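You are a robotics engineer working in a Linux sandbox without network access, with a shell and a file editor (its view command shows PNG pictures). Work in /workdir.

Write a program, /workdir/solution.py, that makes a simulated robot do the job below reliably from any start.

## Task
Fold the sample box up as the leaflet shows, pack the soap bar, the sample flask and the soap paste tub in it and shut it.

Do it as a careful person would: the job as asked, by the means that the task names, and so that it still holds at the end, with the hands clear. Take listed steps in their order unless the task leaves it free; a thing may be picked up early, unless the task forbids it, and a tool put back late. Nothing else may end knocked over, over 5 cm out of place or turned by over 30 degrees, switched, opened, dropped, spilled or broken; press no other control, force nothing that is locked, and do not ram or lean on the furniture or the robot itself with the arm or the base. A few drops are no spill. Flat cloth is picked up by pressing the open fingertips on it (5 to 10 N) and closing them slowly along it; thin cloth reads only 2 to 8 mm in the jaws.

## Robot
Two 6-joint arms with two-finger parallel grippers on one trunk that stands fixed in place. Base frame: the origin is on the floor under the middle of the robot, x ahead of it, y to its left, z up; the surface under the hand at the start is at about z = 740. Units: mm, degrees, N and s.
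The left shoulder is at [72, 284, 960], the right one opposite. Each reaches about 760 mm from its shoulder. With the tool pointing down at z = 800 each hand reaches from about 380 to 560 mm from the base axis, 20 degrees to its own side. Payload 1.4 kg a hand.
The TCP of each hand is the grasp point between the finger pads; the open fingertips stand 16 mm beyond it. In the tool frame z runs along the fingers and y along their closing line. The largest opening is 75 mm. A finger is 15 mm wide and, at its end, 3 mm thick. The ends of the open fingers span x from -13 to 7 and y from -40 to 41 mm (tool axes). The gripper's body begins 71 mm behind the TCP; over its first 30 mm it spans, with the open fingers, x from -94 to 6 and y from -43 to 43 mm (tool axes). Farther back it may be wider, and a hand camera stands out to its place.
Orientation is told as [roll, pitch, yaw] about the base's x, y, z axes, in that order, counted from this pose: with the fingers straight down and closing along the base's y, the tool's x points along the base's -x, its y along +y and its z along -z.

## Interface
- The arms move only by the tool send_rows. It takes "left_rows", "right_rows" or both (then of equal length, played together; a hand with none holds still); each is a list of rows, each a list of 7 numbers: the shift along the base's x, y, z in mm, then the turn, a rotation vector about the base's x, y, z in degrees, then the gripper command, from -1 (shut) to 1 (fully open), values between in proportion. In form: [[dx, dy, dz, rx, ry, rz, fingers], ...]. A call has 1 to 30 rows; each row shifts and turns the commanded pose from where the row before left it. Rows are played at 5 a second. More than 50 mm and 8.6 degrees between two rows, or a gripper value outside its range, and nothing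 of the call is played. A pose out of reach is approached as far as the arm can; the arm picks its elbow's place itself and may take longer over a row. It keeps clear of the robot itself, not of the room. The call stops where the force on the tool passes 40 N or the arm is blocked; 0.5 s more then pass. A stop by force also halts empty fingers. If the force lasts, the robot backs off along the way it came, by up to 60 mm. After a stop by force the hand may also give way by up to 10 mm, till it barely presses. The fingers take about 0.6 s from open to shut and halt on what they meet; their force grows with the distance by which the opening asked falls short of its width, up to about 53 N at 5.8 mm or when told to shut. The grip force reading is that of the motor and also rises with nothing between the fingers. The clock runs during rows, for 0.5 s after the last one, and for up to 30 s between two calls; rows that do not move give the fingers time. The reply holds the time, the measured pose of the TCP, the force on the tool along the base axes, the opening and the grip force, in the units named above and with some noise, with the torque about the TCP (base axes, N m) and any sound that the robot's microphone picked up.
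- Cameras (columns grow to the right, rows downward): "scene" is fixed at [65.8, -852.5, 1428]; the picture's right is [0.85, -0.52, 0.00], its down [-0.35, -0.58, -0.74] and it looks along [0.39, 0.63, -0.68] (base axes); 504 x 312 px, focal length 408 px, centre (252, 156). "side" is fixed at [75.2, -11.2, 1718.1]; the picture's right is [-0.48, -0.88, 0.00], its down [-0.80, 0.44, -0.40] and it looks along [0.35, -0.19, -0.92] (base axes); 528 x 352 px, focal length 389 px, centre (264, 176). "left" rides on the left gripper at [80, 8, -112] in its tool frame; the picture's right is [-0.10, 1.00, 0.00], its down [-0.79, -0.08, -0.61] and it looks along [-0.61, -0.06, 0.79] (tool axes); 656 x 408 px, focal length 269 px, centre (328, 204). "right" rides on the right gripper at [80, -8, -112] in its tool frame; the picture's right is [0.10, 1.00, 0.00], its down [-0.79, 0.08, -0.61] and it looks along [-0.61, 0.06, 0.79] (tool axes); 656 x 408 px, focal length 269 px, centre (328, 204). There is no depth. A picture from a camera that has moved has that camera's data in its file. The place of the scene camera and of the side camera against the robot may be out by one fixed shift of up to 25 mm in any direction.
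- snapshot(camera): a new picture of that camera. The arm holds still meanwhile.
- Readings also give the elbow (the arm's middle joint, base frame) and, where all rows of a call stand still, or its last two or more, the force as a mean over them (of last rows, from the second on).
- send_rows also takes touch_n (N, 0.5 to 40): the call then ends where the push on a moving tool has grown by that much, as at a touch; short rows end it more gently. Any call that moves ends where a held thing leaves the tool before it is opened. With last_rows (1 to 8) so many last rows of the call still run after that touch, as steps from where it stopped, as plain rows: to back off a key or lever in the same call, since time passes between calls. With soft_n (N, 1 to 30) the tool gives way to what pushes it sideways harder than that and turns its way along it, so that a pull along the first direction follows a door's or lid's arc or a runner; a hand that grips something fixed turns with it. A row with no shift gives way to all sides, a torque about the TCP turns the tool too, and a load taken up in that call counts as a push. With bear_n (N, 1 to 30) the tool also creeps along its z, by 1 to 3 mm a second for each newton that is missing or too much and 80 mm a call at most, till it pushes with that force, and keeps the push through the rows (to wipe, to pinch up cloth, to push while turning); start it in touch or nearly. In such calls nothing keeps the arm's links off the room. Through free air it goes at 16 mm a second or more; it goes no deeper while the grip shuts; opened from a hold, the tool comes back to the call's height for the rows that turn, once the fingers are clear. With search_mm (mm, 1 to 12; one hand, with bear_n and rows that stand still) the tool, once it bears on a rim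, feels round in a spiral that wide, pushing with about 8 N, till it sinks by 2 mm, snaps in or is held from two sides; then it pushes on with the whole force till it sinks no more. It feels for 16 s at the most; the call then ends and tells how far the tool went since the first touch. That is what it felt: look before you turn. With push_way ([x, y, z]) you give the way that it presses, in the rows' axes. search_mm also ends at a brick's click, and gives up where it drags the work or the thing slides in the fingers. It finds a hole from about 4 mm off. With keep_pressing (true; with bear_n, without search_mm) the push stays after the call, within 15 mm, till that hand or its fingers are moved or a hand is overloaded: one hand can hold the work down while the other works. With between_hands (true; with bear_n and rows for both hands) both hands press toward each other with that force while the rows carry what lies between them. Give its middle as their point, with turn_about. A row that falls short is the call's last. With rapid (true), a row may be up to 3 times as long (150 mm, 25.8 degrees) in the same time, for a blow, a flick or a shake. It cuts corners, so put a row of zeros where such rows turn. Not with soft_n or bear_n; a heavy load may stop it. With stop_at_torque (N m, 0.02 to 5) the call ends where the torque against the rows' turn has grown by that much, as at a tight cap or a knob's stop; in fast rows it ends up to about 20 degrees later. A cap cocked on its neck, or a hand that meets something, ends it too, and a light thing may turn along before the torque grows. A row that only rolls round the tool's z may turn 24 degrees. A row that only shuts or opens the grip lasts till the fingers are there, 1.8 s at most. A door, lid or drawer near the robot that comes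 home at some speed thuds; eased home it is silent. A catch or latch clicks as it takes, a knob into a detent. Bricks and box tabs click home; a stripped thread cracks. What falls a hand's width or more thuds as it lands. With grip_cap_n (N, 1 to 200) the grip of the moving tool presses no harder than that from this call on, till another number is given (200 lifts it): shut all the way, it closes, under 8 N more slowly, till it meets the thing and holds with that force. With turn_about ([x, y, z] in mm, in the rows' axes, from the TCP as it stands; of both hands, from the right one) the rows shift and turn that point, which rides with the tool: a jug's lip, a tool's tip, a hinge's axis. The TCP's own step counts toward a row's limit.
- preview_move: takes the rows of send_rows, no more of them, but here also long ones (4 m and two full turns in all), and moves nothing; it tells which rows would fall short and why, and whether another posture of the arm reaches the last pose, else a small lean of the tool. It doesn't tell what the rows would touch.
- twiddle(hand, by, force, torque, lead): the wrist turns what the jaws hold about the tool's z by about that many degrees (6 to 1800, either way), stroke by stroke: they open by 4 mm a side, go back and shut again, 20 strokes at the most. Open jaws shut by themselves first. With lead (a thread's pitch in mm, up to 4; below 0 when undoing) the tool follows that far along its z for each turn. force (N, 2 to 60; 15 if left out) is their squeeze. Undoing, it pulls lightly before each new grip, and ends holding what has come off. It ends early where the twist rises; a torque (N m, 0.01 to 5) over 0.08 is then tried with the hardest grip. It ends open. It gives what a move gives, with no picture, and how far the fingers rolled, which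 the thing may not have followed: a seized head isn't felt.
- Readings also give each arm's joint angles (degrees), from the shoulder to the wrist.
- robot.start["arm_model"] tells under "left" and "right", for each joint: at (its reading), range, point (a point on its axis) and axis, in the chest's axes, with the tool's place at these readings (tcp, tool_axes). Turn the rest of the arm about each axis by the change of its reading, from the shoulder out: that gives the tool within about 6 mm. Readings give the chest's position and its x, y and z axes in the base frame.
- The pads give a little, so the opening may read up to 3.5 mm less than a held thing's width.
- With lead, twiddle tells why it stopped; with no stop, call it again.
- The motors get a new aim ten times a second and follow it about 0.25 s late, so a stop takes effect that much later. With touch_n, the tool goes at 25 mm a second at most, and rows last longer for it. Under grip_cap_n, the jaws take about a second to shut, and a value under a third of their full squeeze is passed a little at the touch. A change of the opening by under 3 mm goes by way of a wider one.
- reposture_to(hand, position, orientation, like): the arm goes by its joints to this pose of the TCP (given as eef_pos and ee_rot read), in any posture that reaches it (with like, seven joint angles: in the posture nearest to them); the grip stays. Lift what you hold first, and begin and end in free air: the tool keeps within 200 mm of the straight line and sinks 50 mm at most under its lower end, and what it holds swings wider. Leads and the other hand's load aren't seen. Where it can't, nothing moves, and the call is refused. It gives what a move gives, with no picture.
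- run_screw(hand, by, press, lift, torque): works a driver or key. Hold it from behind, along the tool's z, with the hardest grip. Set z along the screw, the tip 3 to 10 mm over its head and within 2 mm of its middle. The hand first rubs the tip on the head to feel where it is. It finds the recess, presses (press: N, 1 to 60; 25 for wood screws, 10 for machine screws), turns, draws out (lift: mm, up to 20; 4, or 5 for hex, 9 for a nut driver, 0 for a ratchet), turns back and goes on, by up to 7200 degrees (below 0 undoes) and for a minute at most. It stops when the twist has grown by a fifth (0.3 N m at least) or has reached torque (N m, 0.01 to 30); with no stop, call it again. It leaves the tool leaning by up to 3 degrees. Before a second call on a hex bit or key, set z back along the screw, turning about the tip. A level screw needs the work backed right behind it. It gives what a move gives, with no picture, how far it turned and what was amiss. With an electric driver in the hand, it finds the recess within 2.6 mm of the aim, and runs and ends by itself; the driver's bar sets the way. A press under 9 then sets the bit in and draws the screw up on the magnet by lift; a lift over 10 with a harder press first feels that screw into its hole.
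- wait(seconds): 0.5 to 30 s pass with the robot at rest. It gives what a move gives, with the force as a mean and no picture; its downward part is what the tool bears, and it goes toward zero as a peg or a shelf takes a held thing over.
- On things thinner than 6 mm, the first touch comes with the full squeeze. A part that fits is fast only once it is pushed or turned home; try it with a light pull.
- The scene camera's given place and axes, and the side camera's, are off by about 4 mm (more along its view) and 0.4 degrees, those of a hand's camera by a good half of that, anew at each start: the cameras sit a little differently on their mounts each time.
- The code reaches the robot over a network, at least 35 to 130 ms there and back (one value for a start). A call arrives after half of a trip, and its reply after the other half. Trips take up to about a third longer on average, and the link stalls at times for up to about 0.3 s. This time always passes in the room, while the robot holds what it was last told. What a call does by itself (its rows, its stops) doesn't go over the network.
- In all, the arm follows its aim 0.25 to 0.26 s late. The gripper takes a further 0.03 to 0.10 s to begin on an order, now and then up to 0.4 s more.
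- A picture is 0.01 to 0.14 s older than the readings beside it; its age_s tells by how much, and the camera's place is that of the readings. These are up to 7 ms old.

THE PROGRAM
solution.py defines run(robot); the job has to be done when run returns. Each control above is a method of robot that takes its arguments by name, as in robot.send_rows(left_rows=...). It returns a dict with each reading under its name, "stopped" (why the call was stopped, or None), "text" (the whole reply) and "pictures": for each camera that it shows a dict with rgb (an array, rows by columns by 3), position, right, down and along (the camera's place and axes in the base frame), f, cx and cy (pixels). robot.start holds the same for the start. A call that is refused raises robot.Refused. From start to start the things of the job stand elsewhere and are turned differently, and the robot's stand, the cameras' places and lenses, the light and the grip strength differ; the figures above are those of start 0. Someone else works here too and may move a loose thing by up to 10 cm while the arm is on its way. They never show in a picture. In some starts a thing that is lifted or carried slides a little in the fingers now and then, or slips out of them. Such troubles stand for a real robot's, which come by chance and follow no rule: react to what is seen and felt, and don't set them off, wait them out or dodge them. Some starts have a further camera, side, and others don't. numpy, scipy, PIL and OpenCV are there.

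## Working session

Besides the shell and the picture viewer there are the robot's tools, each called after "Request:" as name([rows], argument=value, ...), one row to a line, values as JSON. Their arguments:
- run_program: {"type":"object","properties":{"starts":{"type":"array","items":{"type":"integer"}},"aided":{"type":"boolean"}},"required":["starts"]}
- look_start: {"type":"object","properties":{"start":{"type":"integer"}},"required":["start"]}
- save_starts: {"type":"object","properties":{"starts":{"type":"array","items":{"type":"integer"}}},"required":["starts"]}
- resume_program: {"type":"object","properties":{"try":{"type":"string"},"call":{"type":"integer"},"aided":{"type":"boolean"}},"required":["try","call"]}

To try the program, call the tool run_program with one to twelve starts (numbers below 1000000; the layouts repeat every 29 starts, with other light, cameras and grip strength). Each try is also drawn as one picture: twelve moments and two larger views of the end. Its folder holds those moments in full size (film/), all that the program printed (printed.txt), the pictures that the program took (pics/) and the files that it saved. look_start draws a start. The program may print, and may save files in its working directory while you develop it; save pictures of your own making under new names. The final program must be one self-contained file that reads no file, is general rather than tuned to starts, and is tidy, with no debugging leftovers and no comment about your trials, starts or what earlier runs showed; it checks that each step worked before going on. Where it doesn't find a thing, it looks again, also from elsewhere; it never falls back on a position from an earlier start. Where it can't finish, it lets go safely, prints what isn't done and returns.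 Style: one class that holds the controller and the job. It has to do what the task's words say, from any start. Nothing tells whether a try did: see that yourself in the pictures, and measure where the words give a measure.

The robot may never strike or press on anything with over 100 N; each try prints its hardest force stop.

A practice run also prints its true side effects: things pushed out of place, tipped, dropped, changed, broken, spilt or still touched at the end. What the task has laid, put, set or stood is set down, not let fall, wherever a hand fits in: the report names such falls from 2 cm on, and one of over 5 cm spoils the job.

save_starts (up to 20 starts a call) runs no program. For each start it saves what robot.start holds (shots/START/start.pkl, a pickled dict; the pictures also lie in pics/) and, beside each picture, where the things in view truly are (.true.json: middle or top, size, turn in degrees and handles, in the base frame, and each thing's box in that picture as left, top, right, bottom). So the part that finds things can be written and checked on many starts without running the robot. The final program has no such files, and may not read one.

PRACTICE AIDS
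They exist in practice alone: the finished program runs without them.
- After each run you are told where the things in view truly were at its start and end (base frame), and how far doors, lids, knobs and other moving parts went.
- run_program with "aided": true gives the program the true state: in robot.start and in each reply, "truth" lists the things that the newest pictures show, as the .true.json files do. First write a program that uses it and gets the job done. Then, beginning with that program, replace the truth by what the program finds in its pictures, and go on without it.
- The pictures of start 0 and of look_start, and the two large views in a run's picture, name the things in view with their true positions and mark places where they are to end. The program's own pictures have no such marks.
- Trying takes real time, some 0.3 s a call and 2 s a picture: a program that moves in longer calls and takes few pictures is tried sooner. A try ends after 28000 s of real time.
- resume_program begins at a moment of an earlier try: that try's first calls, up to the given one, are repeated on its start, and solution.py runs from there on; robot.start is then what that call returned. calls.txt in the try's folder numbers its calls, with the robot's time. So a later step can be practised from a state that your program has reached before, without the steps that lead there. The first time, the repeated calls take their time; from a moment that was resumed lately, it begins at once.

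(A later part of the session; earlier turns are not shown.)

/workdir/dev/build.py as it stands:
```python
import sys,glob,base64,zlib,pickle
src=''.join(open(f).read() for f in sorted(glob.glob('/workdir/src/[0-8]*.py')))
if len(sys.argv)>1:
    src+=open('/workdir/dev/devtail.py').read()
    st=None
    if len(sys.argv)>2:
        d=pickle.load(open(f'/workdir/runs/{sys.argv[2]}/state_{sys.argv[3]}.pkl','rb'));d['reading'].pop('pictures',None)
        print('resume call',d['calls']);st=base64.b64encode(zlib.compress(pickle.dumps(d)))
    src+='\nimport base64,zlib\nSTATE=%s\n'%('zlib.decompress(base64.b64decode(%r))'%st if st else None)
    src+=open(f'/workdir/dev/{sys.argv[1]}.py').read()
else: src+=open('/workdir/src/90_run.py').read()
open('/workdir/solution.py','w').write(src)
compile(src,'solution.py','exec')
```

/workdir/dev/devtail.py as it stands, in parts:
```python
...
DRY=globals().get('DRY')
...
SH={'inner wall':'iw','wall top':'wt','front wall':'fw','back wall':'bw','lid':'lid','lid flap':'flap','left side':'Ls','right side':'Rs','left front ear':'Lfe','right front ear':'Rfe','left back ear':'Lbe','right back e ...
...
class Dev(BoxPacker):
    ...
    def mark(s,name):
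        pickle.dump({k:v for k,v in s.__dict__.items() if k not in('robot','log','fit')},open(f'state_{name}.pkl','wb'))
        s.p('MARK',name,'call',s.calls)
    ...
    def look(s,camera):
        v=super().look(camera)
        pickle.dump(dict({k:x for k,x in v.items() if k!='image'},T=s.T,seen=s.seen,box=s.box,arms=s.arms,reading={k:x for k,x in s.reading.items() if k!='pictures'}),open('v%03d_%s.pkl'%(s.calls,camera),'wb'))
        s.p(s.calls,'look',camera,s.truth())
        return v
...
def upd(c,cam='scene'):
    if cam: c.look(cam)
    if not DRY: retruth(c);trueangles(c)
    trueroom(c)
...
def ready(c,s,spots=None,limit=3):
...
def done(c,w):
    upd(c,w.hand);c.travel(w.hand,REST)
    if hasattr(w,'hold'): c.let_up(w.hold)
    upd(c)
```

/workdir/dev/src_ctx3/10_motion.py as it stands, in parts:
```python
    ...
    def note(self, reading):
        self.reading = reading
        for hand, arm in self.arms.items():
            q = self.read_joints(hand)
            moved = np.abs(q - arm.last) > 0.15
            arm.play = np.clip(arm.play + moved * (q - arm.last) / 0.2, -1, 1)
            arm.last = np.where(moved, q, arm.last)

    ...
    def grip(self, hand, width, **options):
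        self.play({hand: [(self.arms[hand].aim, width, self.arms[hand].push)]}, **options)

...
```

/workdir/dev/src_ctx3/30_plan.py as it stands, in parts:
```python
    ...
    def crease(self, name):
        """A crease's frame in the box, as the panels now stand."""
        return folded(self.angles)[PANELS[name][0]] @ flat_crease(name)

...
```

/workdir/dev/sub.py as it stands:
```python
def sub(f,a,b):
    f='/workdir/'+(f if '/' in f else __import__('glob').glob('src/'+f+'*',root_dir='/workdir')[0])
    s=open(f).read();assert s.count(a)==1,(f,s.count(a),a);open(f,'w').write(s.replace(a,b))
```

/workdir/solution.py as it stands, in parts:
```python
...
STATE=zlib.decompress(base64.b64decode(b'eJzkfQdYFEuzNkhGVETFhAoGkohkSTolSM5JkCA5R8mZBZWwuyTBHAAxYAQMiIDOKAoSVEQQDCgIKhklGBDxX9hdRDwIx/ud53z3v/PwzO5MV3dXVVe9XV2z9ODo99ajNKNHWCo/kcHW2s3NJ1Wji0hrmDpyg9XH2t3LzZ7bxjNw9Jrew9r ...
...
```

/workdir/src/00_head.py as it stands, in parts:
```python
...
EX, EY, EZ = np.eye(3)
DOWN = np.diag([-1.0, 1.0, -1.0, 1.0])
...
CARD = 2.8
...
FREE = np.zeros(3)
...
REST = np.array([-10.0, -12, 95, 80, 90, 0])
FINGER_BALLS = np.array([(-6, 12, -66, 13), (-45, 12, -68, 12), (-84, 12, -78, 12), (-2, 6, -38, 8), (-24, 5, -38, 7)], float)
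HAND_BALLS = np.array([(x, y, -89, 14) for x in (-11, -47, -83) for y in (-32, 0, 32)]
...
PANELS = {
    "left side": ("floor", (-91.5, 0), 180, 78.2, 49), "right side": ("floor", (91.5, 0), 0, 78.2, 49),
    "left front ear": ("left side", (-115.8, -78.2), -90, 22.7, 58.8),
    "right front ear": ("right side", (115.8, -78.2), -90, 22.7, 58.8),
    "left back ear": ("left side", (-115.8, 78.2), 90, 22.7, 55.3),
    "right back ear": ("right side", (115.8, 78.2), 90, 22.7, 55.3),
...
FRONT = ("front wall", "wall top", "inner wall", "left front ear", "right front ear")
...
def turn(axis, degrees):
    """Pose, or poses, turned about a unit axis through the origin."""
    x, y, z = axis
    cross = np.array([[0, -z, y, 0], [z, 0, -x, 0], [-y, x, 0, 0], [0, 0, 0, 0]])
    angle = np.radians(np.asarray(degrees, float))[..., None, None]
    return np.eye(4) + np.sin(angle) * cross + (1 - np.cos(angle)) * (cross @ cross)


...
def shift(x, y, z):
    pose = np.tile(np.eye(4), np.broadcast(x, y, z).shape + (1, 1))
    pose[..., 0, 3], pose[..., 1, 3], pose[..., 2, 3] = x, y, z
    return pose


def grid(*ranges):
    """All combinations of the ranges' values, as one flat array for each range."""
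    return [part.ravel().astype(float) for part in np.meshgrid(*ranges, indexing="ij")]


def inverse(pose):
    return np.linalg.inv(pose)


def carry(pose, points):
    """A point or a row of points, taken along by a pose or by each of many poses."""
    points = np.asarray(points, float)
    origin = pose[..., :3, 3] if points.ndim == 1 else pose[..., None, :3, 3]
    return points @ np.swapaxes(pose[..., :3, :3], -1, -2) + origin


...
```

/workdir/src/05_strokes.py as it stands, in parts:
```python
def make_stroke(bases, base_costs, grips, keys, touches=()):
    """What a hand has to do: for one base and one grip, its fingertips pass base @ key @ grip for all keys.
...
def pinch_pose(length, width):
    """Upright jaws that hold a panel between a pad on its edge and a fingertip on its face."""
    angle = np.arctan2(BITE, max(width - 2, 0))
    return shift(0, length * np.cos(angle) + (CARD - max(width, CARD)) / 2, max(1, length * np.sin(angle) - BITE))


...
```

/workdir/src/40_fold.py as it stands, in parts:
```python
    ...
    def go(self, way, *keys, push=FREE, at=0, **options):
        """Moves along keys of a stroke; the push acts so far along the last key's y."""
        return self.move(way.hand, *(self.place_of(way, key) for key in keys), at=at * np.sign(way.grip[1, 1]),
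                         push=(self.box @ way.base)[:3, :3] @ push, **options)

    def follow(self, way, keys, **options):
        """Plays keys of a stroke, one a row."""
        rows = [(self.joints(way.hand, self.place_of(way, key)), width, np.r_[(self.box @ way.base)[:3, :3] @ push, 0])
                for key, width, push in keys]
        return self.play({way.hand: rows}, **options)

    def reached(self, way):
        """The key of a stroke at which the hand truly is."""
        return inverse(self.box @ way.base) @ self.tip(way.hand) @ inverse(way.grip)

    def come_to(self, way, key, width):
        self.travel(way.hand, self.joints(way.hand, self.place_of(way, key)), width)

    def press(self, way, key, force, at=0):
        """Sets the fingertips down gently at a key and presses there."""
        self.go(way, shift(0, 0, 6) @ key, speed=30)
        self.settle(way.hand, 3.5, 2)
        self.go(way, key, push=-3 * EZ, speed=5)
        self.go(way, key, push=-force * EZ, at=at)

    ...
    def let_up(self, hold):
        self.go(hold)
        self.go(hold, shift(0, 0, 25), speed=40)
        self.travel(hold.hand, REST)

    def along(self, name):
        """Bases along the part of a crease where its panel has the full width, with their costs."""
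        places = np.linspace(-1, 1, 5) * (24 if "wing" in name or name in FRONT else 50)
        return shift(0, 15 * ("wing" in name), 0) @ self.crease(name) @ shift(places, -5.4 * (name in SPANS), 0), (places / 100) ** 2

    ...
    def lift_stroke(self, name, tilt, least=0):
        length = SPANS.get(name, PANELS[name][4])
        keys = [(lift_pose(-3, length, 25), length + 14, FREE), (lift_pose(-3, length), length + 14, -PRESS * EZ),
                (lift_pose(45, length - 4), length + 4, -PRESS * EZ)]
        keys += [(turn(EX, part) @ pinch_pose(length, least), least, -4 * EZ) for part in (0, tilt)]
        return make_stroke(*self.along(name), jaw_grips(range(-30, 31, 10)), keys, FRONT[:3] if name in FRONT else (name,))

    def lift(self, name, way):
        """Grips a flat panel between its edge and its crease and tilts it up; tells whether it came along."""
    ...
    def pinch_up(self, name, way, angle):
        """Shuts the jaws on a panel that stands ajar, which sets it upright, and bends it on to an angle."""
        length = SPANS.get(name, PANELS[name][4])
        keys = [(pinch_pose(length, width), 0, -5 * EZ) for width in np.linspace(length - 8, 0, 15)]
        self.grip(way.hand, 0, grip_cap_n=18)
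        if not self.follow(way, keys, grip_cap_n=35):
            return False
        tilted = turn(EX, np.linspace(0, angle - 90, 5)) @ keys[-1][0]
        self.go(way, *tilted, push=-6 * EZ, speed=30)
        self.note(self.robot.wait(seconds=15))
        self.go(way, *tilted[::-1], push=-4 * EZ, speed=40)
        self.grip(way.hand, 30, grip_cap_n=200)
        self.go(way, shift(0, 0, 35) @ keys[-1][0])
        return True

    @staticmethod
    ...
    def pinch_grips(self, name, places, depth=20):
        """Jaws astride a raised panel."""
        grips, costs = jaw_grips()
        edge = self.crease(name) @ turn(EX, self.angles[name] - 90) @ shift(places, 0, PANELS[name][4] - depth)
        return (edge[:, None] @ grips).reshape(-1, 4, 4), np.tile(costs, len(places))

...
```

```bash
cd /workdir; dev/l
```

```text
/workdir/runs/068_start18
238 634.6 R aim[-12 -78 22] e[-9.9 3.4 -19.7] F[-7 -3 3] w17.2 g16 Lfe=90 Rfe=90 fw=89 iw=96 wt=75
=T ['stopped', 'text', 'clock', 'truth', 'pictures'] []
239 635.4 R aim[-12 -78 22] e[-9.6 -0.3 -19.4] F[-2 0 6] w9.0 g27 Ls=88 Rs=88 fw=90 iw=109 wt=72
=T ['stopped', 'text', 'clock', 'truth', 'pictures'] []
240 636.2 R aim[-12 -78 22] e[-9.6 -0.5 -19.4] F[-2 0 4] w8.4 g56 
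=T ['stopped', 'text', 'clock', 'truth', 'pictures'] []
241 637.5 R aim[-22 -79 3] e[0.5 0.7 0.4] F[7 1 6] w8.4 g56 
242 638.9 R aim[-22 -79 3] e[0.6 -1. 1.1] F[1 -1 0] w30.2 g0 wt=70
243 641.2 R aim[-12 -78 77] e[-1.1 -0.9 -0.9] F[3 0 -2] w30.2 g0 
244 642.2 R aim[-12 -78 77] e[0.1 -0.3 3.9] F[6 1 0] w0.0 g39 
245 look right 
246 643.6 R aim[-12 -78 60] e[0.3 -0.1 2.3] F[1 0 3] w0.0 g39 iw=108
247 645.6 R aim[-12 -78 54] e[-2.7 -2.7 0.4] F[-2 -1 7] w0.0 g39 Lfe=89 Ls=86 Rfe=89 Rs=86 fw=86 iw=62 wt=63
248 646.6 R aim[-12 -78 54] e[-3. -2.3 -0.5] F[4 1 14] w0.0 g39 iw=61
=T ['stopped', 'text', 'clock', 'truth', 'pictures'] []
249 647.6 R aim[-12 -78 54] e[-3.5 -2.6 -1.8] F[4 1 18] w0.0 g39 iw=57 wt=64
=T ['stopped', 'text', 'clock', 'truth', 'pictures'] []
250 648.6 R aim[-12 -78 54] e[-4.3 -2.6 -3.5] F[1 1 23] w0.0 g39 iw=53 wt=67
=T ['stopped', 'text', 'clock', 'truth', 'pictures'] []
251 649.6 R aim[-12 -78 54] e[-6. -2.9 -6.] F[2 1 28] w0.0 g39 Ls=87 Rs=87 fw=85 iw=49 wt=70
=T ['stopped', 'text', 'clock', 'truth', 'pictures'] []
252 651.6 R aim[-12 -78 54] e[-3.5 -3.2 -2.4] F[0 -1 8] w0.0 g39 iw=50
253 652.9 R aim[-12 -78 87] e[1.4 -6.4 -0.8] F[0 -1 -2] w0.0 g39 Ls=85 Rs=84 fw=52 iw=51 wt=47
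254 look right 
255 657.6 R aim[-326 -341 314] e[-1.8 0.6 3.6] F[1 0 2] w0.0 g39 
256 659.2 L aim[24 41 3] e[-0.3 0.1 1.4] F[0 0 4] w0.1 g40 box(386 119 741 y32 t0)
257 660.7 L aim[25 40 28] e[-0.6 0.7 1.3] F[-1 -1 -4] w0.1 g40 box(386 119 742 y32 t0)
258 665.6 L aim[47 228 309] e[-2.9 1.1 2.6] F[-1 0 -2] w0.1 g40 Lw=0
259 look scene 
MARK front call 259
```

```bash
cd /workdir; cat > dev/h4.py <<'E'
def run(robot):
    c=Dev(robot,STATE);way=c.w
    c.follow(way, [(shift(0, y, 20) @ turn(EX, tilt), 0, (0, 0, -10)) for y, tilt in np.linspace((-11, -15), (-3.4, 0), 5)], grip_cap_n=30)
    c.grip(way.hand,0);c.grip(way.hand,0,grip_cap_n=200);c.mark('pinched')
    for cap in (6,10,14):
        c.go(way,shift(0,-3,4));c.grip(way.hand,13,grip_cap_n=200)
        c.go(way,shift(0,-3,16),speed=20);c.grip(way.hand,0,grip_cap_n=cap)
        for f in (10,18,25,32): 
            c.go(way,push=-f*EZ)
            if c.reached(way)[2,3]<5: break
    c.mark('slid')
    c.go(way,shift(0,-3,4));c.grip(way.hand,30,grip_cap_n=200)
    c.go(way,shift(0,-3.4,75));c.grip(way.hand,0);upd(c,way.hand)
    c.press(way,shift(0,-6,52),8)
    for f in (14,20,26,32): c.go(way,push=-f*EZ)
    c.go(way);c.go(way,shift(0,-3.4,85));done(c,way);c.mark('front')
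E
python3 dev/build.py h4 067_start18 over; python3 dev/dry.py 18
```

```text
resume call 237
dry ok 1s
```

Request:
resume_program(try="067_start18", call=237, aided=true)

```text
start 18: the program ran to its end; ended at 700 s after 49 calls; force stops 0; side effects: none; picture: runs/069_start18/film.png
truly, at the start (base frame, mm): sample box middle [424.0, 93.0, 741.0], turned 34.0 degrees; soap bar middle [553.0, -139.0, 751.0], turned -49.0 degrees; sample box inside top [423.0, 94.0, 743.0], turned 34.0 degrees; sample flask middle [683.0, -185.0, 750.0], turned 19.0 degrees; soap paste tub middle [652.0, -53.0, 750.0], turned 60.0 degrees; sample box left back ear middle [269.0, 117.0, 741.0], turned to 0.0 degrees (shut 90.0, open 0.0); sample box back wall middle [365.0, 181.0, 741.0], turned to -0.0 degrees (shut 90.0, open 0.0); sample box left side middle [328.0, 29.0, 741.0], turned to 0.0 degrees (shut 90.0, open 0.0); sample box left lid wing middle [220.0, 209.0, 741.0], turned to 0.0 degrees (shut 90.0, open 0.0); sample box left front ear middle [388.0, -61.0, 741.0], turned to -0.0 degrees (shut 90.0, open 0.0); sample box lid middle [309.0, 265.0, 741.0], turned to 0.0 degrees (shut 90.0, open 0.0); sample box front wall middle [483.0, 5.0, 741.0], turned to -0.0 degrees (shut 90.0, open 0.0); sample box right back ear middle [462.0, 245.0, 741.0], turned to 0.0 degrees (shut 90.0, open 0.0); sample box right side middle [521.0, 157.0, 741.0], turned to 0.0 degrees (shut 90.0, open 0.0); sample box wall top middle [499.0, -19.0, 741.0], turned to -0.0 degrees (shut 90.0, open 0.0); sample box right lid wing middle [396.0, 327.0, 741.0], turned to 0.0 degrees (shut 90.0, open 0.0)
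truly, at the end (base frame, mm): sample box middle [385.0, 120.0, 741.0], turned 32.0 degrees; soap bar middle [553.0, -139.0, 751.0], turned -49.0 degrees; sample box inside top [384.0, 121.0, 743.0], turned 32.0 degrees; sample flask middle [683.0, -185.0, 750.0], turned 19.0 degrees; soap paste tub middle [652.0, -53.0, 750.0], turned 60.0 degrees; sample box lid middle [275.0, 295.0, 742.0], turned to -0.2 degrees (shut 90.0, open 0.0); sample box right lid wing middle [362.0, 354.0, 742.0], turned to 0.3 degrees (shut 90.0, open 0.0); sample box lid flap middle [223.0, 376.0, 742.0], turned to 0.0 degrees (shut 90.0, open 0.0); sample box right back ear middle [397.0, 221.0, 766.0], turned to 88.1 degrees (shut 90.0, open 0.0); sample box back wall middle [328.0, 209.0, 742.0], turned to 0.2 degrees (shut 90.0, open 0.0); sample box left back ear middle [289.0, 152.0, 766.0], turned to 88.8 degrees (shut 90.0, open 0.0); sample box left lid wing middle [183.0, 241.0, 742.0], turned to 0.4 degrees (shut 90.0, open 0.0); box folding leaflet middle [584.0, 322.0, 873.0], turned -45.0 degrees; sample box right side middle [463.0, 169.0, 766.0], turned to 89.3 degrees (shut 90.0, open 0.0); sample box left side middle [308.0, 71.0, 766.0], turned to 89.3 degrees (shut 90.0, open 0.0); sample box wall top middle [427.0, 53.0, 791.0], turned to 90.5 degrees (shut 90.0, open 0.0)
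truly, parts that move: sample box left back ear turns from 90 (shut) to 0 (open) degrees: 0 at the start, 0 to 88.8 on the way, 88.8 at the end; sample box back wall turns from 90 (shut) to 0 (open) degrees: -0 at the start, -0 to 0.3 on the way, 0.2 at the end; sample box left side turns from 90 (shut) to 0 (open) degrees: 0 at the start, 0 to 89.3 on the way, 89.3 at the end; sample box left lid wing turns from 90 (shut) to 0 (open) degrees: 0 at the start, 0 to 0.4 on the way, 0.4 at the end; sample box left front ear turns from 90 (shut) to 0 (open) degrees: -0 at the start, -0 to 90.3 on the way, 89.6 at the end; sample box lid turns from 90 (shut) to 0 (open) degrees: 0 at the start, -0.3 to 0 on the way, -0.2 at the end; sample box front wall turns from 90 (shut) to 0 (open) degrees: -0 at the start, -0 to 90.4 on the way, 89.4 at the end; sample box right back ear turns from 90 (shut) to 0 (open) degrees: 0 at the start, 0 to 88.2 on the way, 88.1 at the end
```

```bash
cd /workdir; dev/l
```

```text
/workdir/runs/069_start18
238 634.6 R aim[-12 -78 22] e[-9.7 3.5 -19.8] F[-7 -3 4] w16.8 g17 Lfe=90 Rfe=90 fw=89 iw=96 wt=75
239 635.5 R aim[-12 -78 22] e[-9.7 -0.4 -19.6] F[-2 -1 6] w8.8 g26 Ls=88 Rs=88 fw=90 iw=109 wt=72
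240 636.3 R aim[-12 -78 22] e[-9.6 -0.6 -19.5] F[-2 0 5] w8.4 g56 
MARK pinched call 240
241 637.5 R aim[-12 -79 6] e[-9.2 -0.1 -3.6] F[4 0 4] w8.4 g56 
242 638.9 R aim[-12 -79 6] e[-9.2 -1.2 -3.] F[0 1 0] w13.5 g0 wt=70
243 640.7 R aim[-12 -79 18] e[-6.9 -0.1 -9.3] F[0 0 -3] w13.3 g2 iw=106
244 642.4 R aim[-12 -79 18] e[-7.1 -1.6 -8.7] F[0 0 -1] w8.6 g35 box(385 120 742 y32 t0) iw=111 wt=69
245 643.6 R aim[-12 -79 18] e[-7.4 -1.6 -10.1] F[4 0 2] w8.6 g35 box(385 120 741 y32 t0)
246 644.7 R aim[-12 -79 18] e[-8.2 -1.5 -11.4] F[4 0 8] w8.6 g35 
247 646.3 R aim[-12 -79 6] e[-7.5 -0.3 1.] F[3 1 6] w8.6 g34 
248 648.0 R aim[-12 -79 6] e[-7.5 0.1 2.] F[1 0 0] w15.9 g1 fw=89 iw=103
249 649.9 R aim[-12 -79 18] e[-6.3 -0.5 -6.3] F[6 1 -4] w13.3 g2 fw=90 iw=106
250 651.5 R aim[-12 -79 18] e[-6.2 -1.8 -5.5] F[6 0 1] w9.4 g8 iw=111
251 652.8 R aim[-12 -79 18] e[-6.8 -0.8 -6.3] F[2 -1 2] w9.4 g8 
252 653.8 R aim[-12 -79 18] e[-6.9 -0.7 -6.5] F[3 1 9] w9.4 g8 
253 654.8 R aim[-12 -79 18] e[-8.1 -1.4 -11.1] F[0 0 12] w9.5 g10 iw=109 wt=71
254 656.8 R aim[-12 -79 6] e[-7. -0.4 -2.3] F[1 0 5] w9.1 g8 iw=108 wt=72
255 658.5 R aim[-12 -79 6] e[-7. -1.2 -1.6] F[0 1 1] w13.0 g0 Ls=89 iw=107
256 659.7 R aim[-12 -78 18] e[-0.8 0.1 -2.3] F[-1 0 -2] w13.0 g0 Ls=88
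257 660.7 R aim[-12 -78 18] e[-1.5 0.3 -2.1] F[3 1 -1] w8.9 g22 Ls=89 Rs=89 wt=73
258 662.0 R aim[-12 -78 18] e[-2.3 0.6 -3.5] F[1 0 2] w8.9 g23 
259 663.0 R aim[-12 -78 18] e[-2.4 0.9 -3.2] F[6 0 12] w8.9 g22 
260 664.0 R aim[-12 -78 18] e[-2.8 0.5 -4.3] F[3 0 17] w8.9 g22 
261 665.0 R aim[-12 -78 18] e[-5. -0.6 -6.8] F[3 0 23] w8.9 g22 
MARK slid call 261
262 667.2 R aim[-12 -79 6] e[-2. 0.5 7.6] F[1 0 8] w8.9 g22 iw=106 wt=74
263 669.1 R aim[-12 -79 6] e[-1.7 -0.5 8.7] F[0 0 0] w29.9 g0 iw=105
264 670.9 R aim[-12 -78 77] e[-0.7 0.8 -4.] F[0 0 -3] w29.9 g0 
265 671.9 R aim[-12 -78 77] e[-1.1 0.5 0.7] F[0 0 -2] w0.0 g43 
266 look right 
267 673.2 R aim[-12 -76 60] e[-1.2 -0.7 3.3] F[0 0 1] w0.0 g43 
268 674.2 R aim[-12 -76 60] e[-4.2 -1. -5.3] F[-8 -1 0] w0.0 g43 
269 675.2 R aim[-12 -76 60] e[-2.3 -0. -2.6] F[-5 0 0] w0.0 g43 
270 677.1 R aim[-12 -76 54] e[-1.7 0.4 -1.3] F[0 0 7] w0.0 g43 iw=102 wt=77
271 678.1 R aim[-12 -76 54] e[-2.4 0.6 -3.3] F[5 0 15] w0.0 g44 heard: click, click iw=98 wt=81
272 679.1 R aim[-12 -76 54] e[-2.9 0.4 -4.6] F[1 1 18] w0.0 g43 
273 680.1 R aim[-12 -76 54] e[-3.2 0.6 -5.] F[-2 -1 22] w0.0 g43 iw=96 wt=83
274 681.1 R aim[-12 -76 54] e[-5.2 1.2 -9.4] F[-3 0 27] w0.0 g43 iw=90 wt=90
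275 stop in row 2 (right hand): the arm was blocked (hand on so w0.0 g40 w0.0 g43 iw=89 wt=91
278 685.7 L aim[23 40 4] e[-3.3 4.3 -4.1] F[1 -1 15] w0.0 g40 fw=89
278 685.7 R aim[-15 -74 51] e[0. 0. 0.] F[0 0 1] w0.0 g43 
279 686.5 R aim[-15 -74 51] e[-0.1 0.4 -0.] F[-4 -1 0] w0.0 g43 
280 687.9 R aim[-12 -78 87] e[-1.9 -0.4 -4.9] F[0 0 -2] w0.0 g43 
281 look right 
282 692.7 R aim[-326 -341 314] e[-1. -0.1 4.1] F[2 0 2] w0.0 g43 
283 694.3 L aim[23 40 4] e[0.4 0.1 0.5] F[0 1 3] w0.0 g41 
284 695.5 L aim[25 40 28] e[2.3 -2.2 2.7] F[-1 0 -3] w0.0 g40 
285 700.0 L aim[47 228 309] e[-1.6 1.2 0.9] F[0 -1 -3] w0.0 g40 Lw=0
286 look scene 
MARK front call 286
```

```bash
cd /workdir
cat > dev/h4.py <<'E'
def run(robot):
    c=Dev(robot,STATE);way=c.w
    c.go(way,shift(0,-3,4));c.grip(way.hand,15,grip_cap_n=200)
    c.go(way,shift(0,-3,30),speed=20);c.grip(way.hand,0)
    for a in (0,6,12,18,24): c.go(way,shift(0,-3,38)@turn(EX,a)@shift(0,0,-8),push=-8*EZ)
    c.mark('slid')
    c.grip(way.hand,30,grip_cap_n=200)
    c.go(way,shift(0,-3.4,75));upd(c,way.hand)
E
python3 dev/build.py h4 069_start18 pinched; python3 dev/dry.py 18
```

```text
resume call 240
dry ok 0s
```

Request:
resume_program(try="069_start18", call=240, aided=true)

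```text
start 18: the program ran to its end; ended at 650 s after 12 calls; force stops 0; side effects: sample box is still touched; picture: runs/070_start18/film.png
truly, at the start (base frame, mm): sample box middle [424.0, 93.0, 741.0], turned 34.0 degrees; soap bar middle [553.0, -139.0, 751.0], turned -49.0 degrees; sample box inside top [423.0, 94.0, 743.0], turned 34.0 degrees; sample flask middle [683.0, -185.0, 750.0], turned 19.0 degrees; soap paste tub middle [652.0, -53.0, 750.0], turned 60.0 degrees; sample box left back ear middle [269.0, 117.0, 741.0], turned to 0.0 degrees (shut 90.0, open 0.0); sample box back wall middle [365.0, 181.0, 741.0], turned to -0.0 degrees (shut 90.0, open 0.0); sample box left side middle [328.0, 29.0, 741.0], turned to 0.0 degrees (shut 90.0, open 0.0); sample box left lid wing middle [220.0, 209.0, 741.0], turned to 0.0 degrees (shut 90.0, open 0.0); sample box left front ear middle [388.0, -61.0, 741.0], turned to -0.0 degrees (shut 90.0, open 0.0); sample box lid middle [309.0, 265.0, 741.0], turned to 0.0 degrees (shut 90.0, open 0.0); sample box front wall middle [483.0, 5.0, 741.0], turned to -0.0 degrees (shut 90.0, open 0.0); sample box right back ear middle [462.0, 245.0, 741.0], turned to 0.0 degrees (shut 90.0, open 0.0); sample box right side middle [521.0, 157.0, 741.0], turned to 0.0 degrees (shut 90.0, open 0.0); sample box wall top middle [499.0, -19.0, 741.0], turned to -0.0 degrees (shut 90.0, open 0.0); sample box right lid wing middle [396.0, 327.0, 741.0], turned to 0.0 degrees (shut 90.0, open 0.0)
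truly, at the end (base frame, mm): sample box middle [385.0, 120.0, 741.0], turned 32.0 degrees; soap bar middle [553.0, -139.0, 751.0], turned -49.0 degrees; sample box inside top [384.0, 121.0, 743.0], turned 32.0 degrees; sample flask middle [683.0, -185.0, 750.0], turned 19.0 degrees; soap paste tub middle [652.0, -53.0, 750.0], turned 60.0 degrees; sample box wall top middle [427.0, 53.0, 791.0], turned to 80.2 degrees (shut 90.0, open 0.0); sample box right back ear middle [397.0, 221.0, 766.0], turned to 88.2 degrees (shut 90.0, open 0.0); sample box back wall middle [328.0, 210.0, 742.0], turned to 0.2 degrees (shut 90.0, open 0.0); sample box inner wall middle [425.0, 57.0, 768.0], turned to 98.8 degrees (shut 90.0, open 0.0); sample box front wall middle [429.0, 51.0, 766.0], turned to 89.5 degrees (shut 90.0, open 0.0); sample box left front ear middle [374.0, 20.0, 767.0], turned to 89.6 degrees (shut 90.0, open 0.0); sample box right side middle [462.0, 169.0, 766.0], turned to 88.9 degrees (shut 90.0, open 0.0); sample box left back ear middle [288.0, 152.0, 766.0], turned to 88.8 degrees (shut 90.0, open 0.0); sample box right front ear middle [480.0, 87.0, 767.0], turned to 89.6 degrees (shut 90.0, open 0.0); sample box left side middle [307.0, 71.0, 766.0], turned to 88.9 degrees (shut 90.0, open 0.0); sample box lid middle [274.0, 295.0, 742.0], turned to -0.2 degrees (shut 90.0, open 0.0)
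truly, parts that move: sample box left back ear turns from 90 (shut) to 0 (open) degrees: 0 at the start, 0 to 88.8 on the way, 88.8 at the end; sample box back wall turns from 90 (shut) to 0 (open) degrees: -0 at the start, -0 to 0.2 on the way, 0.2 at the end; sample box left side turns from 90 (shut) to 0 (open) degrees: 0 at the start, 0 to 88.9 on the way, 88.9 at the end; sample box left lid wing turns from 90 (shut) to 0 (open) degrees: 0 at the start, 0 to 0 on the way, 0 at the end; sample box left front ear turns from 90 (shut) to 0 (open) degrees: -0 at the start, -0 to 90 on the way, 89.6 at the end; sample box lid turns from 90 (shut) to 0 (open) degrees: 0 at the start, -0.2 to 0 on the way, -0.2 at the end; sample box front wall turns from 90 (shut) to 0 (open) degrees: -0 at the start, -0 to 90.6 on the way, 89.5 at the end; sample box right back ear turns from 90 (shut) to 0 (open) degrees: 0 at the start, 0 to 88.2 on the way, 88.2 at the end
```

```bash
cd /workdir; dev/l
```

```text
/workdir/runs/070_start18
241 637.5 R aim[-12 -79 6] e[-8.6 -0.2 -2.9] F[4 0 4] w8.4 g56 
242 638.9 R aim[-12 -79 6] e[-8.6 -1.1 -2.2] F[0 0 0] w15.5 g0 wt=70
243 640.9 R aim[-12 -78 32] e[-2.3 0.1 -3.1] F[-1 0 -2] w15.5 g0 
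244 641.9 R aim[-12 -78 32] e[-3. -0.3 -2.9] F[0 -1 0] w8.6 g56 iw=111 wt=69
245 642.9 R aim[-12 -79 32] e[-3.5 -0.3 -3.8] F[2 1 0] w8.6 g56 
246 643.7 R aim[-12 -79 32] e[-3.6 1.7 -3.5] F[-9 -6 7] w8.7 g56 fw=91 iw=110 wt=70
247 644.7 R aim[-12 -80 33] e[-3.8 2.1 -3.9] F[-9 -6 8] w10.5 g56 Ls=89 Rs=89 iw=104 wt=76
248 646.1 R aim[-12 -81 33] e[-3.6 2.1 -4.6] F[-6 -6 7] w12.0 g56 heard: click, click iw=100 wt=81
249 647.2 R aim[-12 -81 33] e[-3.6 2.5 -5.3] F[-6 -8 8] w14.2 g56 iw=99 wt=82
MARK slid call 249
250 648.2 R aim[-12 -81 33] e[-7.9 1.4 -18.4] F[1 -1 3] w30.3 g1 fw=90 wt=81
251 649.8 R aim[-12 -78 77] e[0.7 -5.6 0.5] F[8 2 1] w30.1 g0 wt=80
252 look right 
```

```bash
cd /workdir
cat dev/h1.py; cat > dev/h5.py <<'E'
def run(robot):
    c=Dev(robot,STATE);upd(c)
    for n in ('left lid wing','right lid wing','lid flap'):
        if c.angles[n]>50: continue
        w=ready(c,c.lift_stroke(n,50),None,3);c.lift(n,w);c.pinch_up(n,w,140);done(c,w);c.mark(SH[n])
E
python3 dev/build.py h5 069_start18 front; python3 dev/dry.py 18; grep -E "^=|way|!!" tmp/dry/log.txt
```

```text
def run(robot):
    c=Dev(robot,STATE);upd(c)
    for n,a in (('left side',162),('right side',171)):
        w=ready(c,c.lift_stroke(n,45),None,9);ok=c.lift(n,w);c.p('=lift',ok);c.pinch_up(n,w,a);done(c,w)
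    c.mark('sides')
resume call 286
dry ok 4s
=to 149 [-215. -105.   12.]
=moved [0. 0. 0. 0. 0. 0.]
  way left cost 1.71 base [-87.  222.    1.6] z [ 0.   0.2 -1. ] x [0.  1.  0.2]
  way left cost 0.30 base [ 87.  222.    1.6] z [ 0. -0. -1.] x [-0.  1.  0.]
=to 1 [-240. -105.   12.]
=moved [0. 0. 0. 0. 0. 0.]
  way left cost 2.02 base [ 50.  283.4   1.6] z [-0.2 -0.  -1. ] x [-1.   0.   0.2]
```

Request:
resume_program(try="069_start18", call=286, aided=true)

```text
start 18: the program ran to its end; ended at 977 s after 83 calls; force stops 0; side effects: none; picture: runs/071_start18/film.png
truly, at the start (base frame, mm): sample box middle [424.0, 93.0, 741.0], turned 34.0 degrees; soap bar middle [553.0, -139.0, 751.0], turned -49.0 degrees; sample box inside top [423.0, 94.0, 743.0], turned 34.0 degrees; sample flask middle [683.0, -185.0, 750.0], turned 19.0 degrees; soap paste tub middle [652.0, -53.0, 750.0], turned 60.0 degrees; sample box left back ear middle [269.0, 117.0, 741.0], turned to 0.0 degrees (shut 90.0, open 0.0); sample box back wall middle [365.0, 181.0, 741.0], turned to -0.0 degrees (shut 90.0, open 0.0); sample box left side middle [328.0, 29.0, 741.0], turned to 0.0 degrees (shut 90.0, open 0.0); sample box left lid wing middle [220.0, 209.0, 741.0], turned to 0.0 degrees (shut 90.0, open 0.0); sample box left front ear middle [388.0, -61.0, 741.0], turned to -0.0 degrees (shut 90.0, open 0.0); sample box lid middle [309.0, 265.0, 741.0], turned to 0.0 degrees (shut 90.0, open 0.0); sample box front wall middle [483.0, 5.0, 741.0], turned to -0.0 degrees (shut 90.0, open 0.0); sample box right back ear middle [462.0, 245.0, 741.0], turned to 0.0 degrees (shut 90.0, open 0.0); sample box right side middle [521.0, 157.0, 741.0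], turned to 0.0 degrees (shut 90.0, open 0.0); sample box wall top middle [499.0, -19.0, 741.0], turned to -0.0 degrees (shut 90.0, open 0.0); sample box right lid wing middle [396.0, 327.0, 741.0], turned to 0.0 degrees (shut 90.0, open 0.0)
truly, at the end (base frame, mm): sample box middle [467.0, 67.0, 742.0], turned 33.0 degrees; soap bar middle [553.0, -139.0, 751.0], turned -49.0 degrees; sample box inside top [466.0, 69.0, 743.0], turned 33.0 degrees; sample flask middle [683.0, -185.0, 750.0], turned 19.0 degrees; soap paste tub middle [652.0, -53.0, 750.0], turned 60.0 degrees; sample box lid flap middle [311.0, 307.0, 762.0], turned to 84.2 degrees (shut 90.0, open 0.0); sample box right lid wing middle [431.0, 295.0, 759.0], turned to 67.5 degrees (shut 90.0, open 0.0); sample box left lid wing middle [277.0, 195.0, 760.0], turned to 83.0 degrees (shut 90.0, open 0.0); sample box lid middle [354.0, 241.0, 741.0], turned to 0.0 degrees (shut 90.0, open 0.0); box folding leaflet middle [584.0, 322.0, 873.0], turned -45.0 degrees; sample box right back ear middle [478.0, 169.0, 766.0], turned to 87.8 degrees (shut 90.0, open 0.0); sample box back wall middle [409.0, 157.0, 742.0], turned to -0.0 degrees (shut 90.0, open 0.0); sample box left back ear middle [370.0, 99.0, 766.0], turned to 88.4 degrees (shut 90.0, open 0.0); sample box right side middle [544.0, 117.0, 766.0], turned to 89.2 degrees (shut 90.0, open 0.0)
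truly, parts that move: sample box left back ear turns from 90 (shut) to 0 (open) degrees: 0 at the start, 0 to 88.8 on the way, 88.4 at the end; sample box back wall turns from 90 (shut) to 0 (open) degrees: -0 at the start, -1.1 to 0.3 on the way, -0 at the end; sample box left side turns from 90 (shut) to 0 (open) degrees: 0 at the start, 0 to 89.3 on the way, 89.2 at the end; sample box left lid wing turns from 90 (shut) to 0 (open) degrees: 0 at the start, 0 to 139.7 on the way, 83 at the end; sample box left front ear turns from 90 (shut) to 0 (open) degrees: -0 at the start, -0 to 90.3 on the way, 89.6 at the end; sample box lid turns from 90 (shut) to 0 (open) degrees: 0 at the start, -0.3 to 0.2 on the way, 0 at the end; sample box front wall turns from 90 (shut) to 0 (open) degrees: -0 at the start, -0 to 90.4 on the way, 89.4 at the end; sample box right back ear turns from 90 (shut) to 0 (open) degrees: 0 at the start, 0 to 88.2 on the way, 87.8 at the end
```

```bash
cd /workdir; dev/k
```

```text
=to 149 [-215. -105. 12.]
291 712.7 L aim[155 -4 32] e[2.8 -2.1 0.1] F[-5 5 0] w2.3 g29 box(505 99 744 y56 t0) wt=90
292 713.7 L aim[155 -4 32] e[-0.6 1.3 0.6] F[0 0 0] w2.3 g29 box(502 100 744 y57 t1)
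293 714.7 L aim[155 -4 32] e[-1.3 2. 0.3] F[-1 0 1] w30.4 g0 box(502 100 742 y57 t0)
=moved [-4.2 2.4 0. 0. 0. 0.2]
302 728.9 L aim[-107 222 3] e[-0.3 -2.4 -2.4] F[1 -1 13] w41.8 g5 box(503 100 742 y57 t0)
305 739.1 L aim[-100 222 15] e[3.5 -2.4 -3.5] F[-3 3 24] w36.7 g16 Lw=48
307 760.7 L aim[-100 222 15] e[2.2 -2.3 -1.7] F[-1 2 24] w41.5 g0 Lw=26
308 763.9 L aim[-108 222 4] e[-1.4 -0.6 -1.] F[0 3 6] w42.9 g0 Lw=23
309 769.5 L aim[-108 222 4] e[-0.7 -1.5 1.3] F[-1 -1 10] w28.9 g15 Lw=29
310 773.2 L aim[-87 222 28] e[0.4 -1.4 -0.1] F[-2 -4 2] w2.5 g35 Lw=88
311 776.6 L aim[-67 222 18] e[3.7 -1.5 -1.1] F[-1 3 8] w2.4 g34 Lw=139 box(504 102 742 y57 t0)
313 795.0 L aim[-87 222 28] e[-0.9 3. 0.5] F[0 2 2] w2.4 g34 Lw=91 box(498 98 742 y56 t0)
314 796.1 L aim[-87 222 28] e[1.2 -2.7 -1.6] F[1 0 -2] w30.3 g0 Lw=83
MARK Lw call 318
323 808.6 L aim[106 222 1] e[-0.4 -0. -1.8] F[2 0 11] w42.8 g9
324 810.1 L aim[106 222 2] e[-0.7 0.2 -3.3] F[1 0 18] w42.8 g9
325 815.7 L aim[106 222 2] e[-0.7 0.3 -3.3] F[1 -1 18] w42.3 g16 Rw=2
326 818.9 L aim[102 222 15] e[-3.7 -0.7 -5.8] F[-1 -1 26] w37.1 g15 Rw=47
328 840.5 L aim[102 222 15] e[-1.7 -0.4 -3.3] F[-1 -1 26] w42.7 g0 Rw=25
329 843.8 L aim[109 222 2] e[2.3 -0. -0.4] F[-2 3 5] w44.3 g0 Rw=23
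330 849.4 L aim[109 222 2] e[2.1 -0.9 1.8] F[0 0 10] w29.6 g14 Rw=27 box(498 99 742 y56 t0)
331 853.1 L aim[87 222 26] e[2.5 -0.8 0.] F[4 -3 3] w2.2 g34 Rw=89 box(499 100 742 y56 t0)
332 856.5 L aim[68 222 17] e[-0.2 -1.4 -1.6] F[1 3 7] w2.2 g34 Rw=140 box(498 99 742 y56 t0)
334 874.9 L aim[87 222 26] e[1.9 0.6 -0.8] F[-2 2 4] w2.2 g34 Rw=91 box(499 99 742 y56 t0)
335 875.9 L aim[87 222 26] e[-1.3 -0.1 -2.5] F[-2 2 1] w30.2 g0 Rw=84
MARK Rw call 339
=to 31 [-265. -105. -12.]
343 890.4 L aim[-113 80 32] e[-0.5 0.7 -2.5] F[0 -5 -1] w2.4 g30 box(470 63 742 y34 t0)
=moved [-0.7 0.7 0. 0. 0. 0.2]
354 906.5 L aim[50 303 3] e[-3.4 2.7 -3.5] F[0 2 20] w43.6 g6
355 912.1 L aim[50 303 3] e[-3.4 2.7 -3.4] F[-1 3 20] w43.1 g16 flap=2
356 915.5 L aim[50 298 16] e[-3.8 -0.8 -4.] F[-4 4 24] w36.7 g16 Rw=66 flap=48
358 937.1 L aim[50 298 16] e[-3.2 0.5 -2.2] F[0 2 22] w41.8 g0 Rw=63 box(469 64 742 y33 t0) flap=25
359 940.3 L aim[50 305 3] e[-2.8 5.3 0.3] F[2 -1 4] w43.3 g0 Rw=67 flap=23
360 945.9 L aim[50 305 3] e[-2.7 5. 3.5] F[-1 1 8] w26.9 g14 box(468 65 742 y33 t0) flap=29
361 949.5 L aim[50 283 28] e[-0.7 5.7 -0.2] F[-3 3 7] w2.1 g34 Lbe=88 Rw=68 box(468 68 742 y33 t0) flap=90
362 953.0 L aim[50 263 19] e[-0.8 2.3 -1.1] F[-2 4 8] w2.5 g34 flap=141
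364 971.4 L aim[50 283 28] e[-2.4 6. 1.2] F[1 -1 5] w2.4 g34 box(467 67 742 y33 t0) flap=92
365 972.4 L aim[50 283 28] e[-2.5 2.3 -0.9] F[2 -1 0] w30.2 g0 flap=84
MARK flap call 369
```

```bash
cd /workdir; python3 - <<'E'
exec(open('dev/sub.py').read())
sub('00','(-2, 6, -38, 8), (-24, 5, -38, 7)], float)','(-2, 6, -38, 8), (-17, 5, -36, 7),\n                         (-33, 5, -45, 7), (-22, 2, -26, 4), (-62, 8, -70, 10)], float)')
sub('40','''        if not self.follow(way, keys, grip_cap_n=35):
            return False
        tilted = turn(EX, np.linspace(0, angle - 90, 5)) @ keys[-1][0]
''','''        return self.follow(way, keys, grip_cap_n=35) and self.bend(way, keys[-1][0], angle)

    def bend(self, way, upright, angle):
        tilted = turn(EX, np.linspace(0, angle - 90, 5)) @ upright
''')
sub('40','''        self.go(way, shift(0, 0, 35) @ keys[-1][0])
        return True
''','''        self.go(way, shift(0, 0, 35) @ upright)
        return True

    def flatten(self, name, way, angle):
        """Presses a standing panel over to an angle with the back of the leaning fingers."""
        def key(part):
            edge = carry(turn(EX, part), (0, PANELS[name][4], -CARD / 2))
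            tip = edge - carry(turn(EX, max(part, 142)), 11 * EY)
            return shift(*tip) @ turn(EX, 42) @ shift(0, 3, 0), 0, -np.interp(part, (80, 95), (3, 8)) * EZ

        self.go(way, shift(0, 6, 20) @ key(80)[0], width=0)
        self.go(way, key(80)[0], speed=25)
        for chunk in np.array_split(np.arange(80, angle + 1, 2), 4):
            self.follow(way, [key(part) for part in chunk])
        self.note(self.robot.wait(seconds=10))
        self.go(way, *(key(part)[0] for part in (angle, 140, 120)), shift(0, 6, 25) @ key(100)[0], speed=40)
''')
E
cat > src/48_lid.py <<'E'
    def open_key(self, angle):
        return self.crease("back wall") @ turn(EX, angle - self.angles["back wall"]) @ inverse(self.crease("back wall"))

    def open_stroke(self, name, angle):
        keys = [(shift(0, 0, 30), 30, FREE)] + [(self.open_key(part), 30, FREE) for part in np.linspace(0, angle, 3)]
        keys.append((self.open_key(angle / 2) @ shift(0, 0, 40), 30, FREE))
        return make_stroke([np.eye(4)], [0], self.pinch_grips(name, (-15, 15)), keys, LID)

    def raise_lid(self, way, angle):
        self.come_to(way, shift(0, 0, 30), 30)
        self.go(way, np.eye(4), speed=40)
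        self.grip(way.hand, 0, grip_cap_n=30)
        self.go(way, *(self.open_key(part) for part in np.linspace(0, angle, 7)), push=1.5 * EZ)
        self.note(self.robot.wait(seconds=10))
        self.go(way, *(self.open_key(part) for part in np.linspace(angle, angle / 2, 4)))
        self.grip(way.hand, 30, grip_cap_n=200)
        self.go(way, self.open_key(angle / 2) @ shift(0, 0, 40))

    @staticmethod
    def lid_key(angle):
        """A key with the shut fingers behind the lid, which stands at an angle to the table."""
        wall = min(angle, 90)
        lid = turn(EX, wall) @ shift(0, 49, 0) @ turn(EX, angle - wall)
        tip = carry(lid, (0, 153, -3.5)) - carry(turn(EX, max(70, angle)), np.interp(angle, (90, 140), (40, 55)) * EY)
        push = carry(turn(EX, np.interp(angle, (20, 60, 100, 135), (70, 70, 100, 180))), np.interp(angle, (60, 135), (1.5, 3)) * EZ)
        return shift(*tip) @ turn(EX, np.interp(angle, (90, 150), (-35, 0))), 0, push

    def shut_stroke(self):
        lean, yaw = grid(range(-30, 31, 15), range(0, 181, 30))
        grips = turn(EY, lean) @ turn(EZ, yaw) @ DOWN, (lean / 30) ** 2
        keys = [(shift(0, 30, 10) @ self.lid_key(22)[0], 0, FREE)] + [self.lid_key(angle) for angle in (22, 55, 90, 130)]
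        return make_stroke(*self.along("back wall"), grips, keys, LID)

    def shut_lid(self, way):
        self.come_to(way, shift(0, 30, 10) @ self.lid_key(22)[0], 0)
        self.go(way, self.lid_key(22)[0])
        for chunk in np.array_split(np.arange(22, 131, 2), 6):
            self.follow(way, [self.lid_key(angle) for angle in chunk])
        self.look("scene")
        self.mark("half")
        self.let_up(way.hold)
        self.look("scene")
        for chunk in np.array_split(np.arange(131, 181, 1), 6):
            self.follow(way, [self.lid_key(angle) for angle in chunk])
        self.look("scene")
        self.go(way, push=-10 * EZ)
        self.note(self.robot.wait(seconds=10))
        self.look(way.hand)
        self.mark("pressed")
        self.go(way)
        self.go(way, shift(0, 0, 60) @ self.lid_key(180)[0])

E
sed -i 's/^FRONT = .*/&\nLID = ("back wall", "lid", "lid flap", "left lid wing", "right lid wing")/' src/00_head.py
cat > dev/h6.py <<'E'
TOPS=[(u,-78,52,0) for u in (-70,-35,0,35,70)]
def run(robot):
    c=Dev(robot,STATE);upd(c)
    n='right lid wing'
    if c.angles[n]<75:
        w=ready(c,c.lift_stroke(n,50),None,3);up=pinch_pose(39,0);c.come_to(w,shift(0,0,35)@up,45);c.go(w,up);c.grip(w.hand,0,grip_cap_n=35);c.bend(w,up,140);done(c,w)
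    n='lid flap'
    if c.angles[n]<90:
        w=ready(c,c.lift_stroke(n,50),None,3);c.come_to(w,shift(0,0,60),0);c.flatten(n,w,166);done(c,w);c.mark('flat')
    if c.angles['back wall']<10:
        w=ready(c,c.open_stroke('right lid wing',65),TOPS,4);c.raise_lid(w,65);done(c,w)
        if DRY: c.angles['back wall']=30
        c.mark('ajar')
    c.w=w=ready(c,c.shut_stroke(),TOPS,4);c.shut_lid(w);del w.hold;done(c,w);c.mark('shut')
E
python3 dev/build.py h6 071_start18 flap; python3 dev/dry.py 18; grep -E "^=|way|!!" tmp/dry/log.txt
```

```text
resume call 369
dry ok 4s
=to 1 [-290. -105.  -12.]
=moved [0. 0. 0. 0. 0. 0.]
  way left cost 0.43 base [ 87.  222.    1.4] z [ 0.  -0.2 -1. ] x [-0.   1.  -0.2]
  way left cost 2.24 base [ 50.  283.4   1.4] z [ 0.2  0.  -1. ] x [-1.   0.  -0.2]
=to 183 [-340.   35.  -12.]
=moved [0. 0. 0. 0. 0. 0.]
  way left cost 2.73 base [0. 0. 0.] z [-0.3 -0.6 -0.7] x [-0.2  0.8 -0.6]
  way right cost 0.00 base [-70. -78.  52.] z [ 0.  0. -1.] x [-0.5  0.9  0. ]
  way left cost 1.63 base [50.  81.5  1.4] z [-0.5  0.  -0.9] x [-0.9  0.   0.5]
  way right cost 0.00 base [-70. -78.  52.] z [ 0.  0. -1.] x [-0.5  0.9  0. ]
```

Request:
resume_program(try="071_start18", call=369, aided=true)

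```text
start 18: the program ran to its end; ended at 1210 s after 104 calls; force stops 0; side effects: none; picture: runs/072_start18/film.png
truly, at the start (base frame, mm): sample box middle [424.0, 93.0, 741.0], turned 34.0 degrees; soap bar middle [553.0, -139.0, 751.0], turned -49.0 degrees; sample box inside top [423.0, 94.0, 743.0], turned 34.0 degrees; sample flask middle [683.0, -185.0, 750.0], turned 19.0 degrees; soap paste tub middle [652.0, -53.0, 750.0], turned 60.0 degrees; sample box left back ear middle [269.0, 117.0, 741.0], turned to 0.0 degrees (shut 90.0, open 0.0); sample box back wall middle [365.0, 181.0, 741.0], turned to -0.0 degrees (shut 90.0, open 0.0); sample box left side middle [328.0, 29.0, 741.0], turned to 0.0 degrees (shut 90.0, open 0.0); sample box left lid wing middle [220.0, 209.0, 741.0], turned to 0.0 degrees (shut 90.0, open 0.0); sample box left front ear middle [388.0, -61.0, 741.0], turned to -0.0 degrees (shut 90.0, open 0.0); sample box lid middle [309.0, 265.0, 741.0], turned to 0.0 degrees (shut 90.0, open 0.0); sample box front wall middle [483.0, 5.0, 741.0], turned to -0.0 degrees (shut 90.0, open 0.0); sample box right back ear middle [462.0, 245.0, 741.0], turned to 0.0 degrees (shut 90.0, open 0.0); sample box right side middle [521.0, 157.0, 741.0], turned to 0.0 degrees (shut 90.0, open 0.0); sample box wall top middle [499.0, -19.0, 741.0], turned to -0.0 degrees (shut 90.0, open 0.0); sample box right lid wing middle [396.0, 327.0, 741.0], turned to 0.0 degrees (shut 90.0, open 0.0)
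truly, at the end (base frame, mm): sample box middle [408.0, -64.0, 741.0], turned 9.0 degrees; soap bar middle [555.0, -144.0, 751.0], turned -45.0 degrees; sample box inside top [407.0, -62.0, 743.0], turned 9.0 degrees; sample flask middle [683.0, -185.0, 750.0], turned 19.0 degrees; soap paste tub middle [652.0, -53.0, 750.0], turned 60.0 degrees; sample box lid flap middle [390.0, 42.0, 928.0], turned to 103.9 degrees (shut 90.0, open 0.0); sample box lid middle [388.0, 55.0, 855.0], turned to 36.1 degrees (shut 90.0, open 0.0); box folding leaflet middle [584.0, 322.0, 873.0], turned -45.0 degrees; sample box wall top middle [420.0, -141.0, 790.0], turned to 92.6 degrees (shut 90.0, open 0.0); sample box left lid wing middle [303.0, 23.0, 860.0], turned to 82.3 degrees (shut 90.0, open 0.0); sample box front wall middle [421.0, -145.0, 766.0], turned to 89.4 degrees (shut 90.0, open 0.0); sample box inner wall middle [419.0, -138.0, 766.0], turned to 86.6 degrees (shut 90.0, open 0.0); sample box right lid wing middle [480.0, 51.0, 860.0], turned to 82.6 degrees (shut 90.0, open 0.0); sample box left side middle [317.0, -78.0, 766.0], turned to 89.6 degrees (shut 90.0, open 0.0); sample box back wall middle [392.0, 33.0, 760.0], turned to 48.8 degrees (shut 90.0, open 0.0)
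truly, parts that move: sample box left back ear turns from 90 (shut) to 0 (open) degrees: 0 at the start, 0 to 90.1 on the way, 88.9 at the end; sample box back wall turns from 90 (shut) to 0 (open) degrees: -0 at the start, -1.2 to 90.5 on the way, 48.8 at the end; sample box left side turns from 90 (shut) to 0 (open) degrees: 0 at the start, 0 to 89.6 on the way, 89.6 at the end; sample box left lid wing turns from 90 (shut) to 0 (open) degrees: 0 at the start, 0 to 139.7 on the way, 82.3 at the end; sample box left front ear turns from 90 (shut) to 0 (open) degrees: -0 at the start, -0 to 90 on the way, 89.6 at the end; sample box lid turns from 90 (shut) to 0 (open) degrees: 0 at the start, -0.3 to 64.6 on the way, 36.1 at the end; sample box front wall turns from 90 (shut) to 0 (open) degrees: -0 at the start, -0 to 90.5 on the way, 89.4 at the end; sample box right back ear turns from 90 (shut) to 0 (open) degrees: 0 at the start, 0 to 90.1 on the way, 88.5 at the end
```

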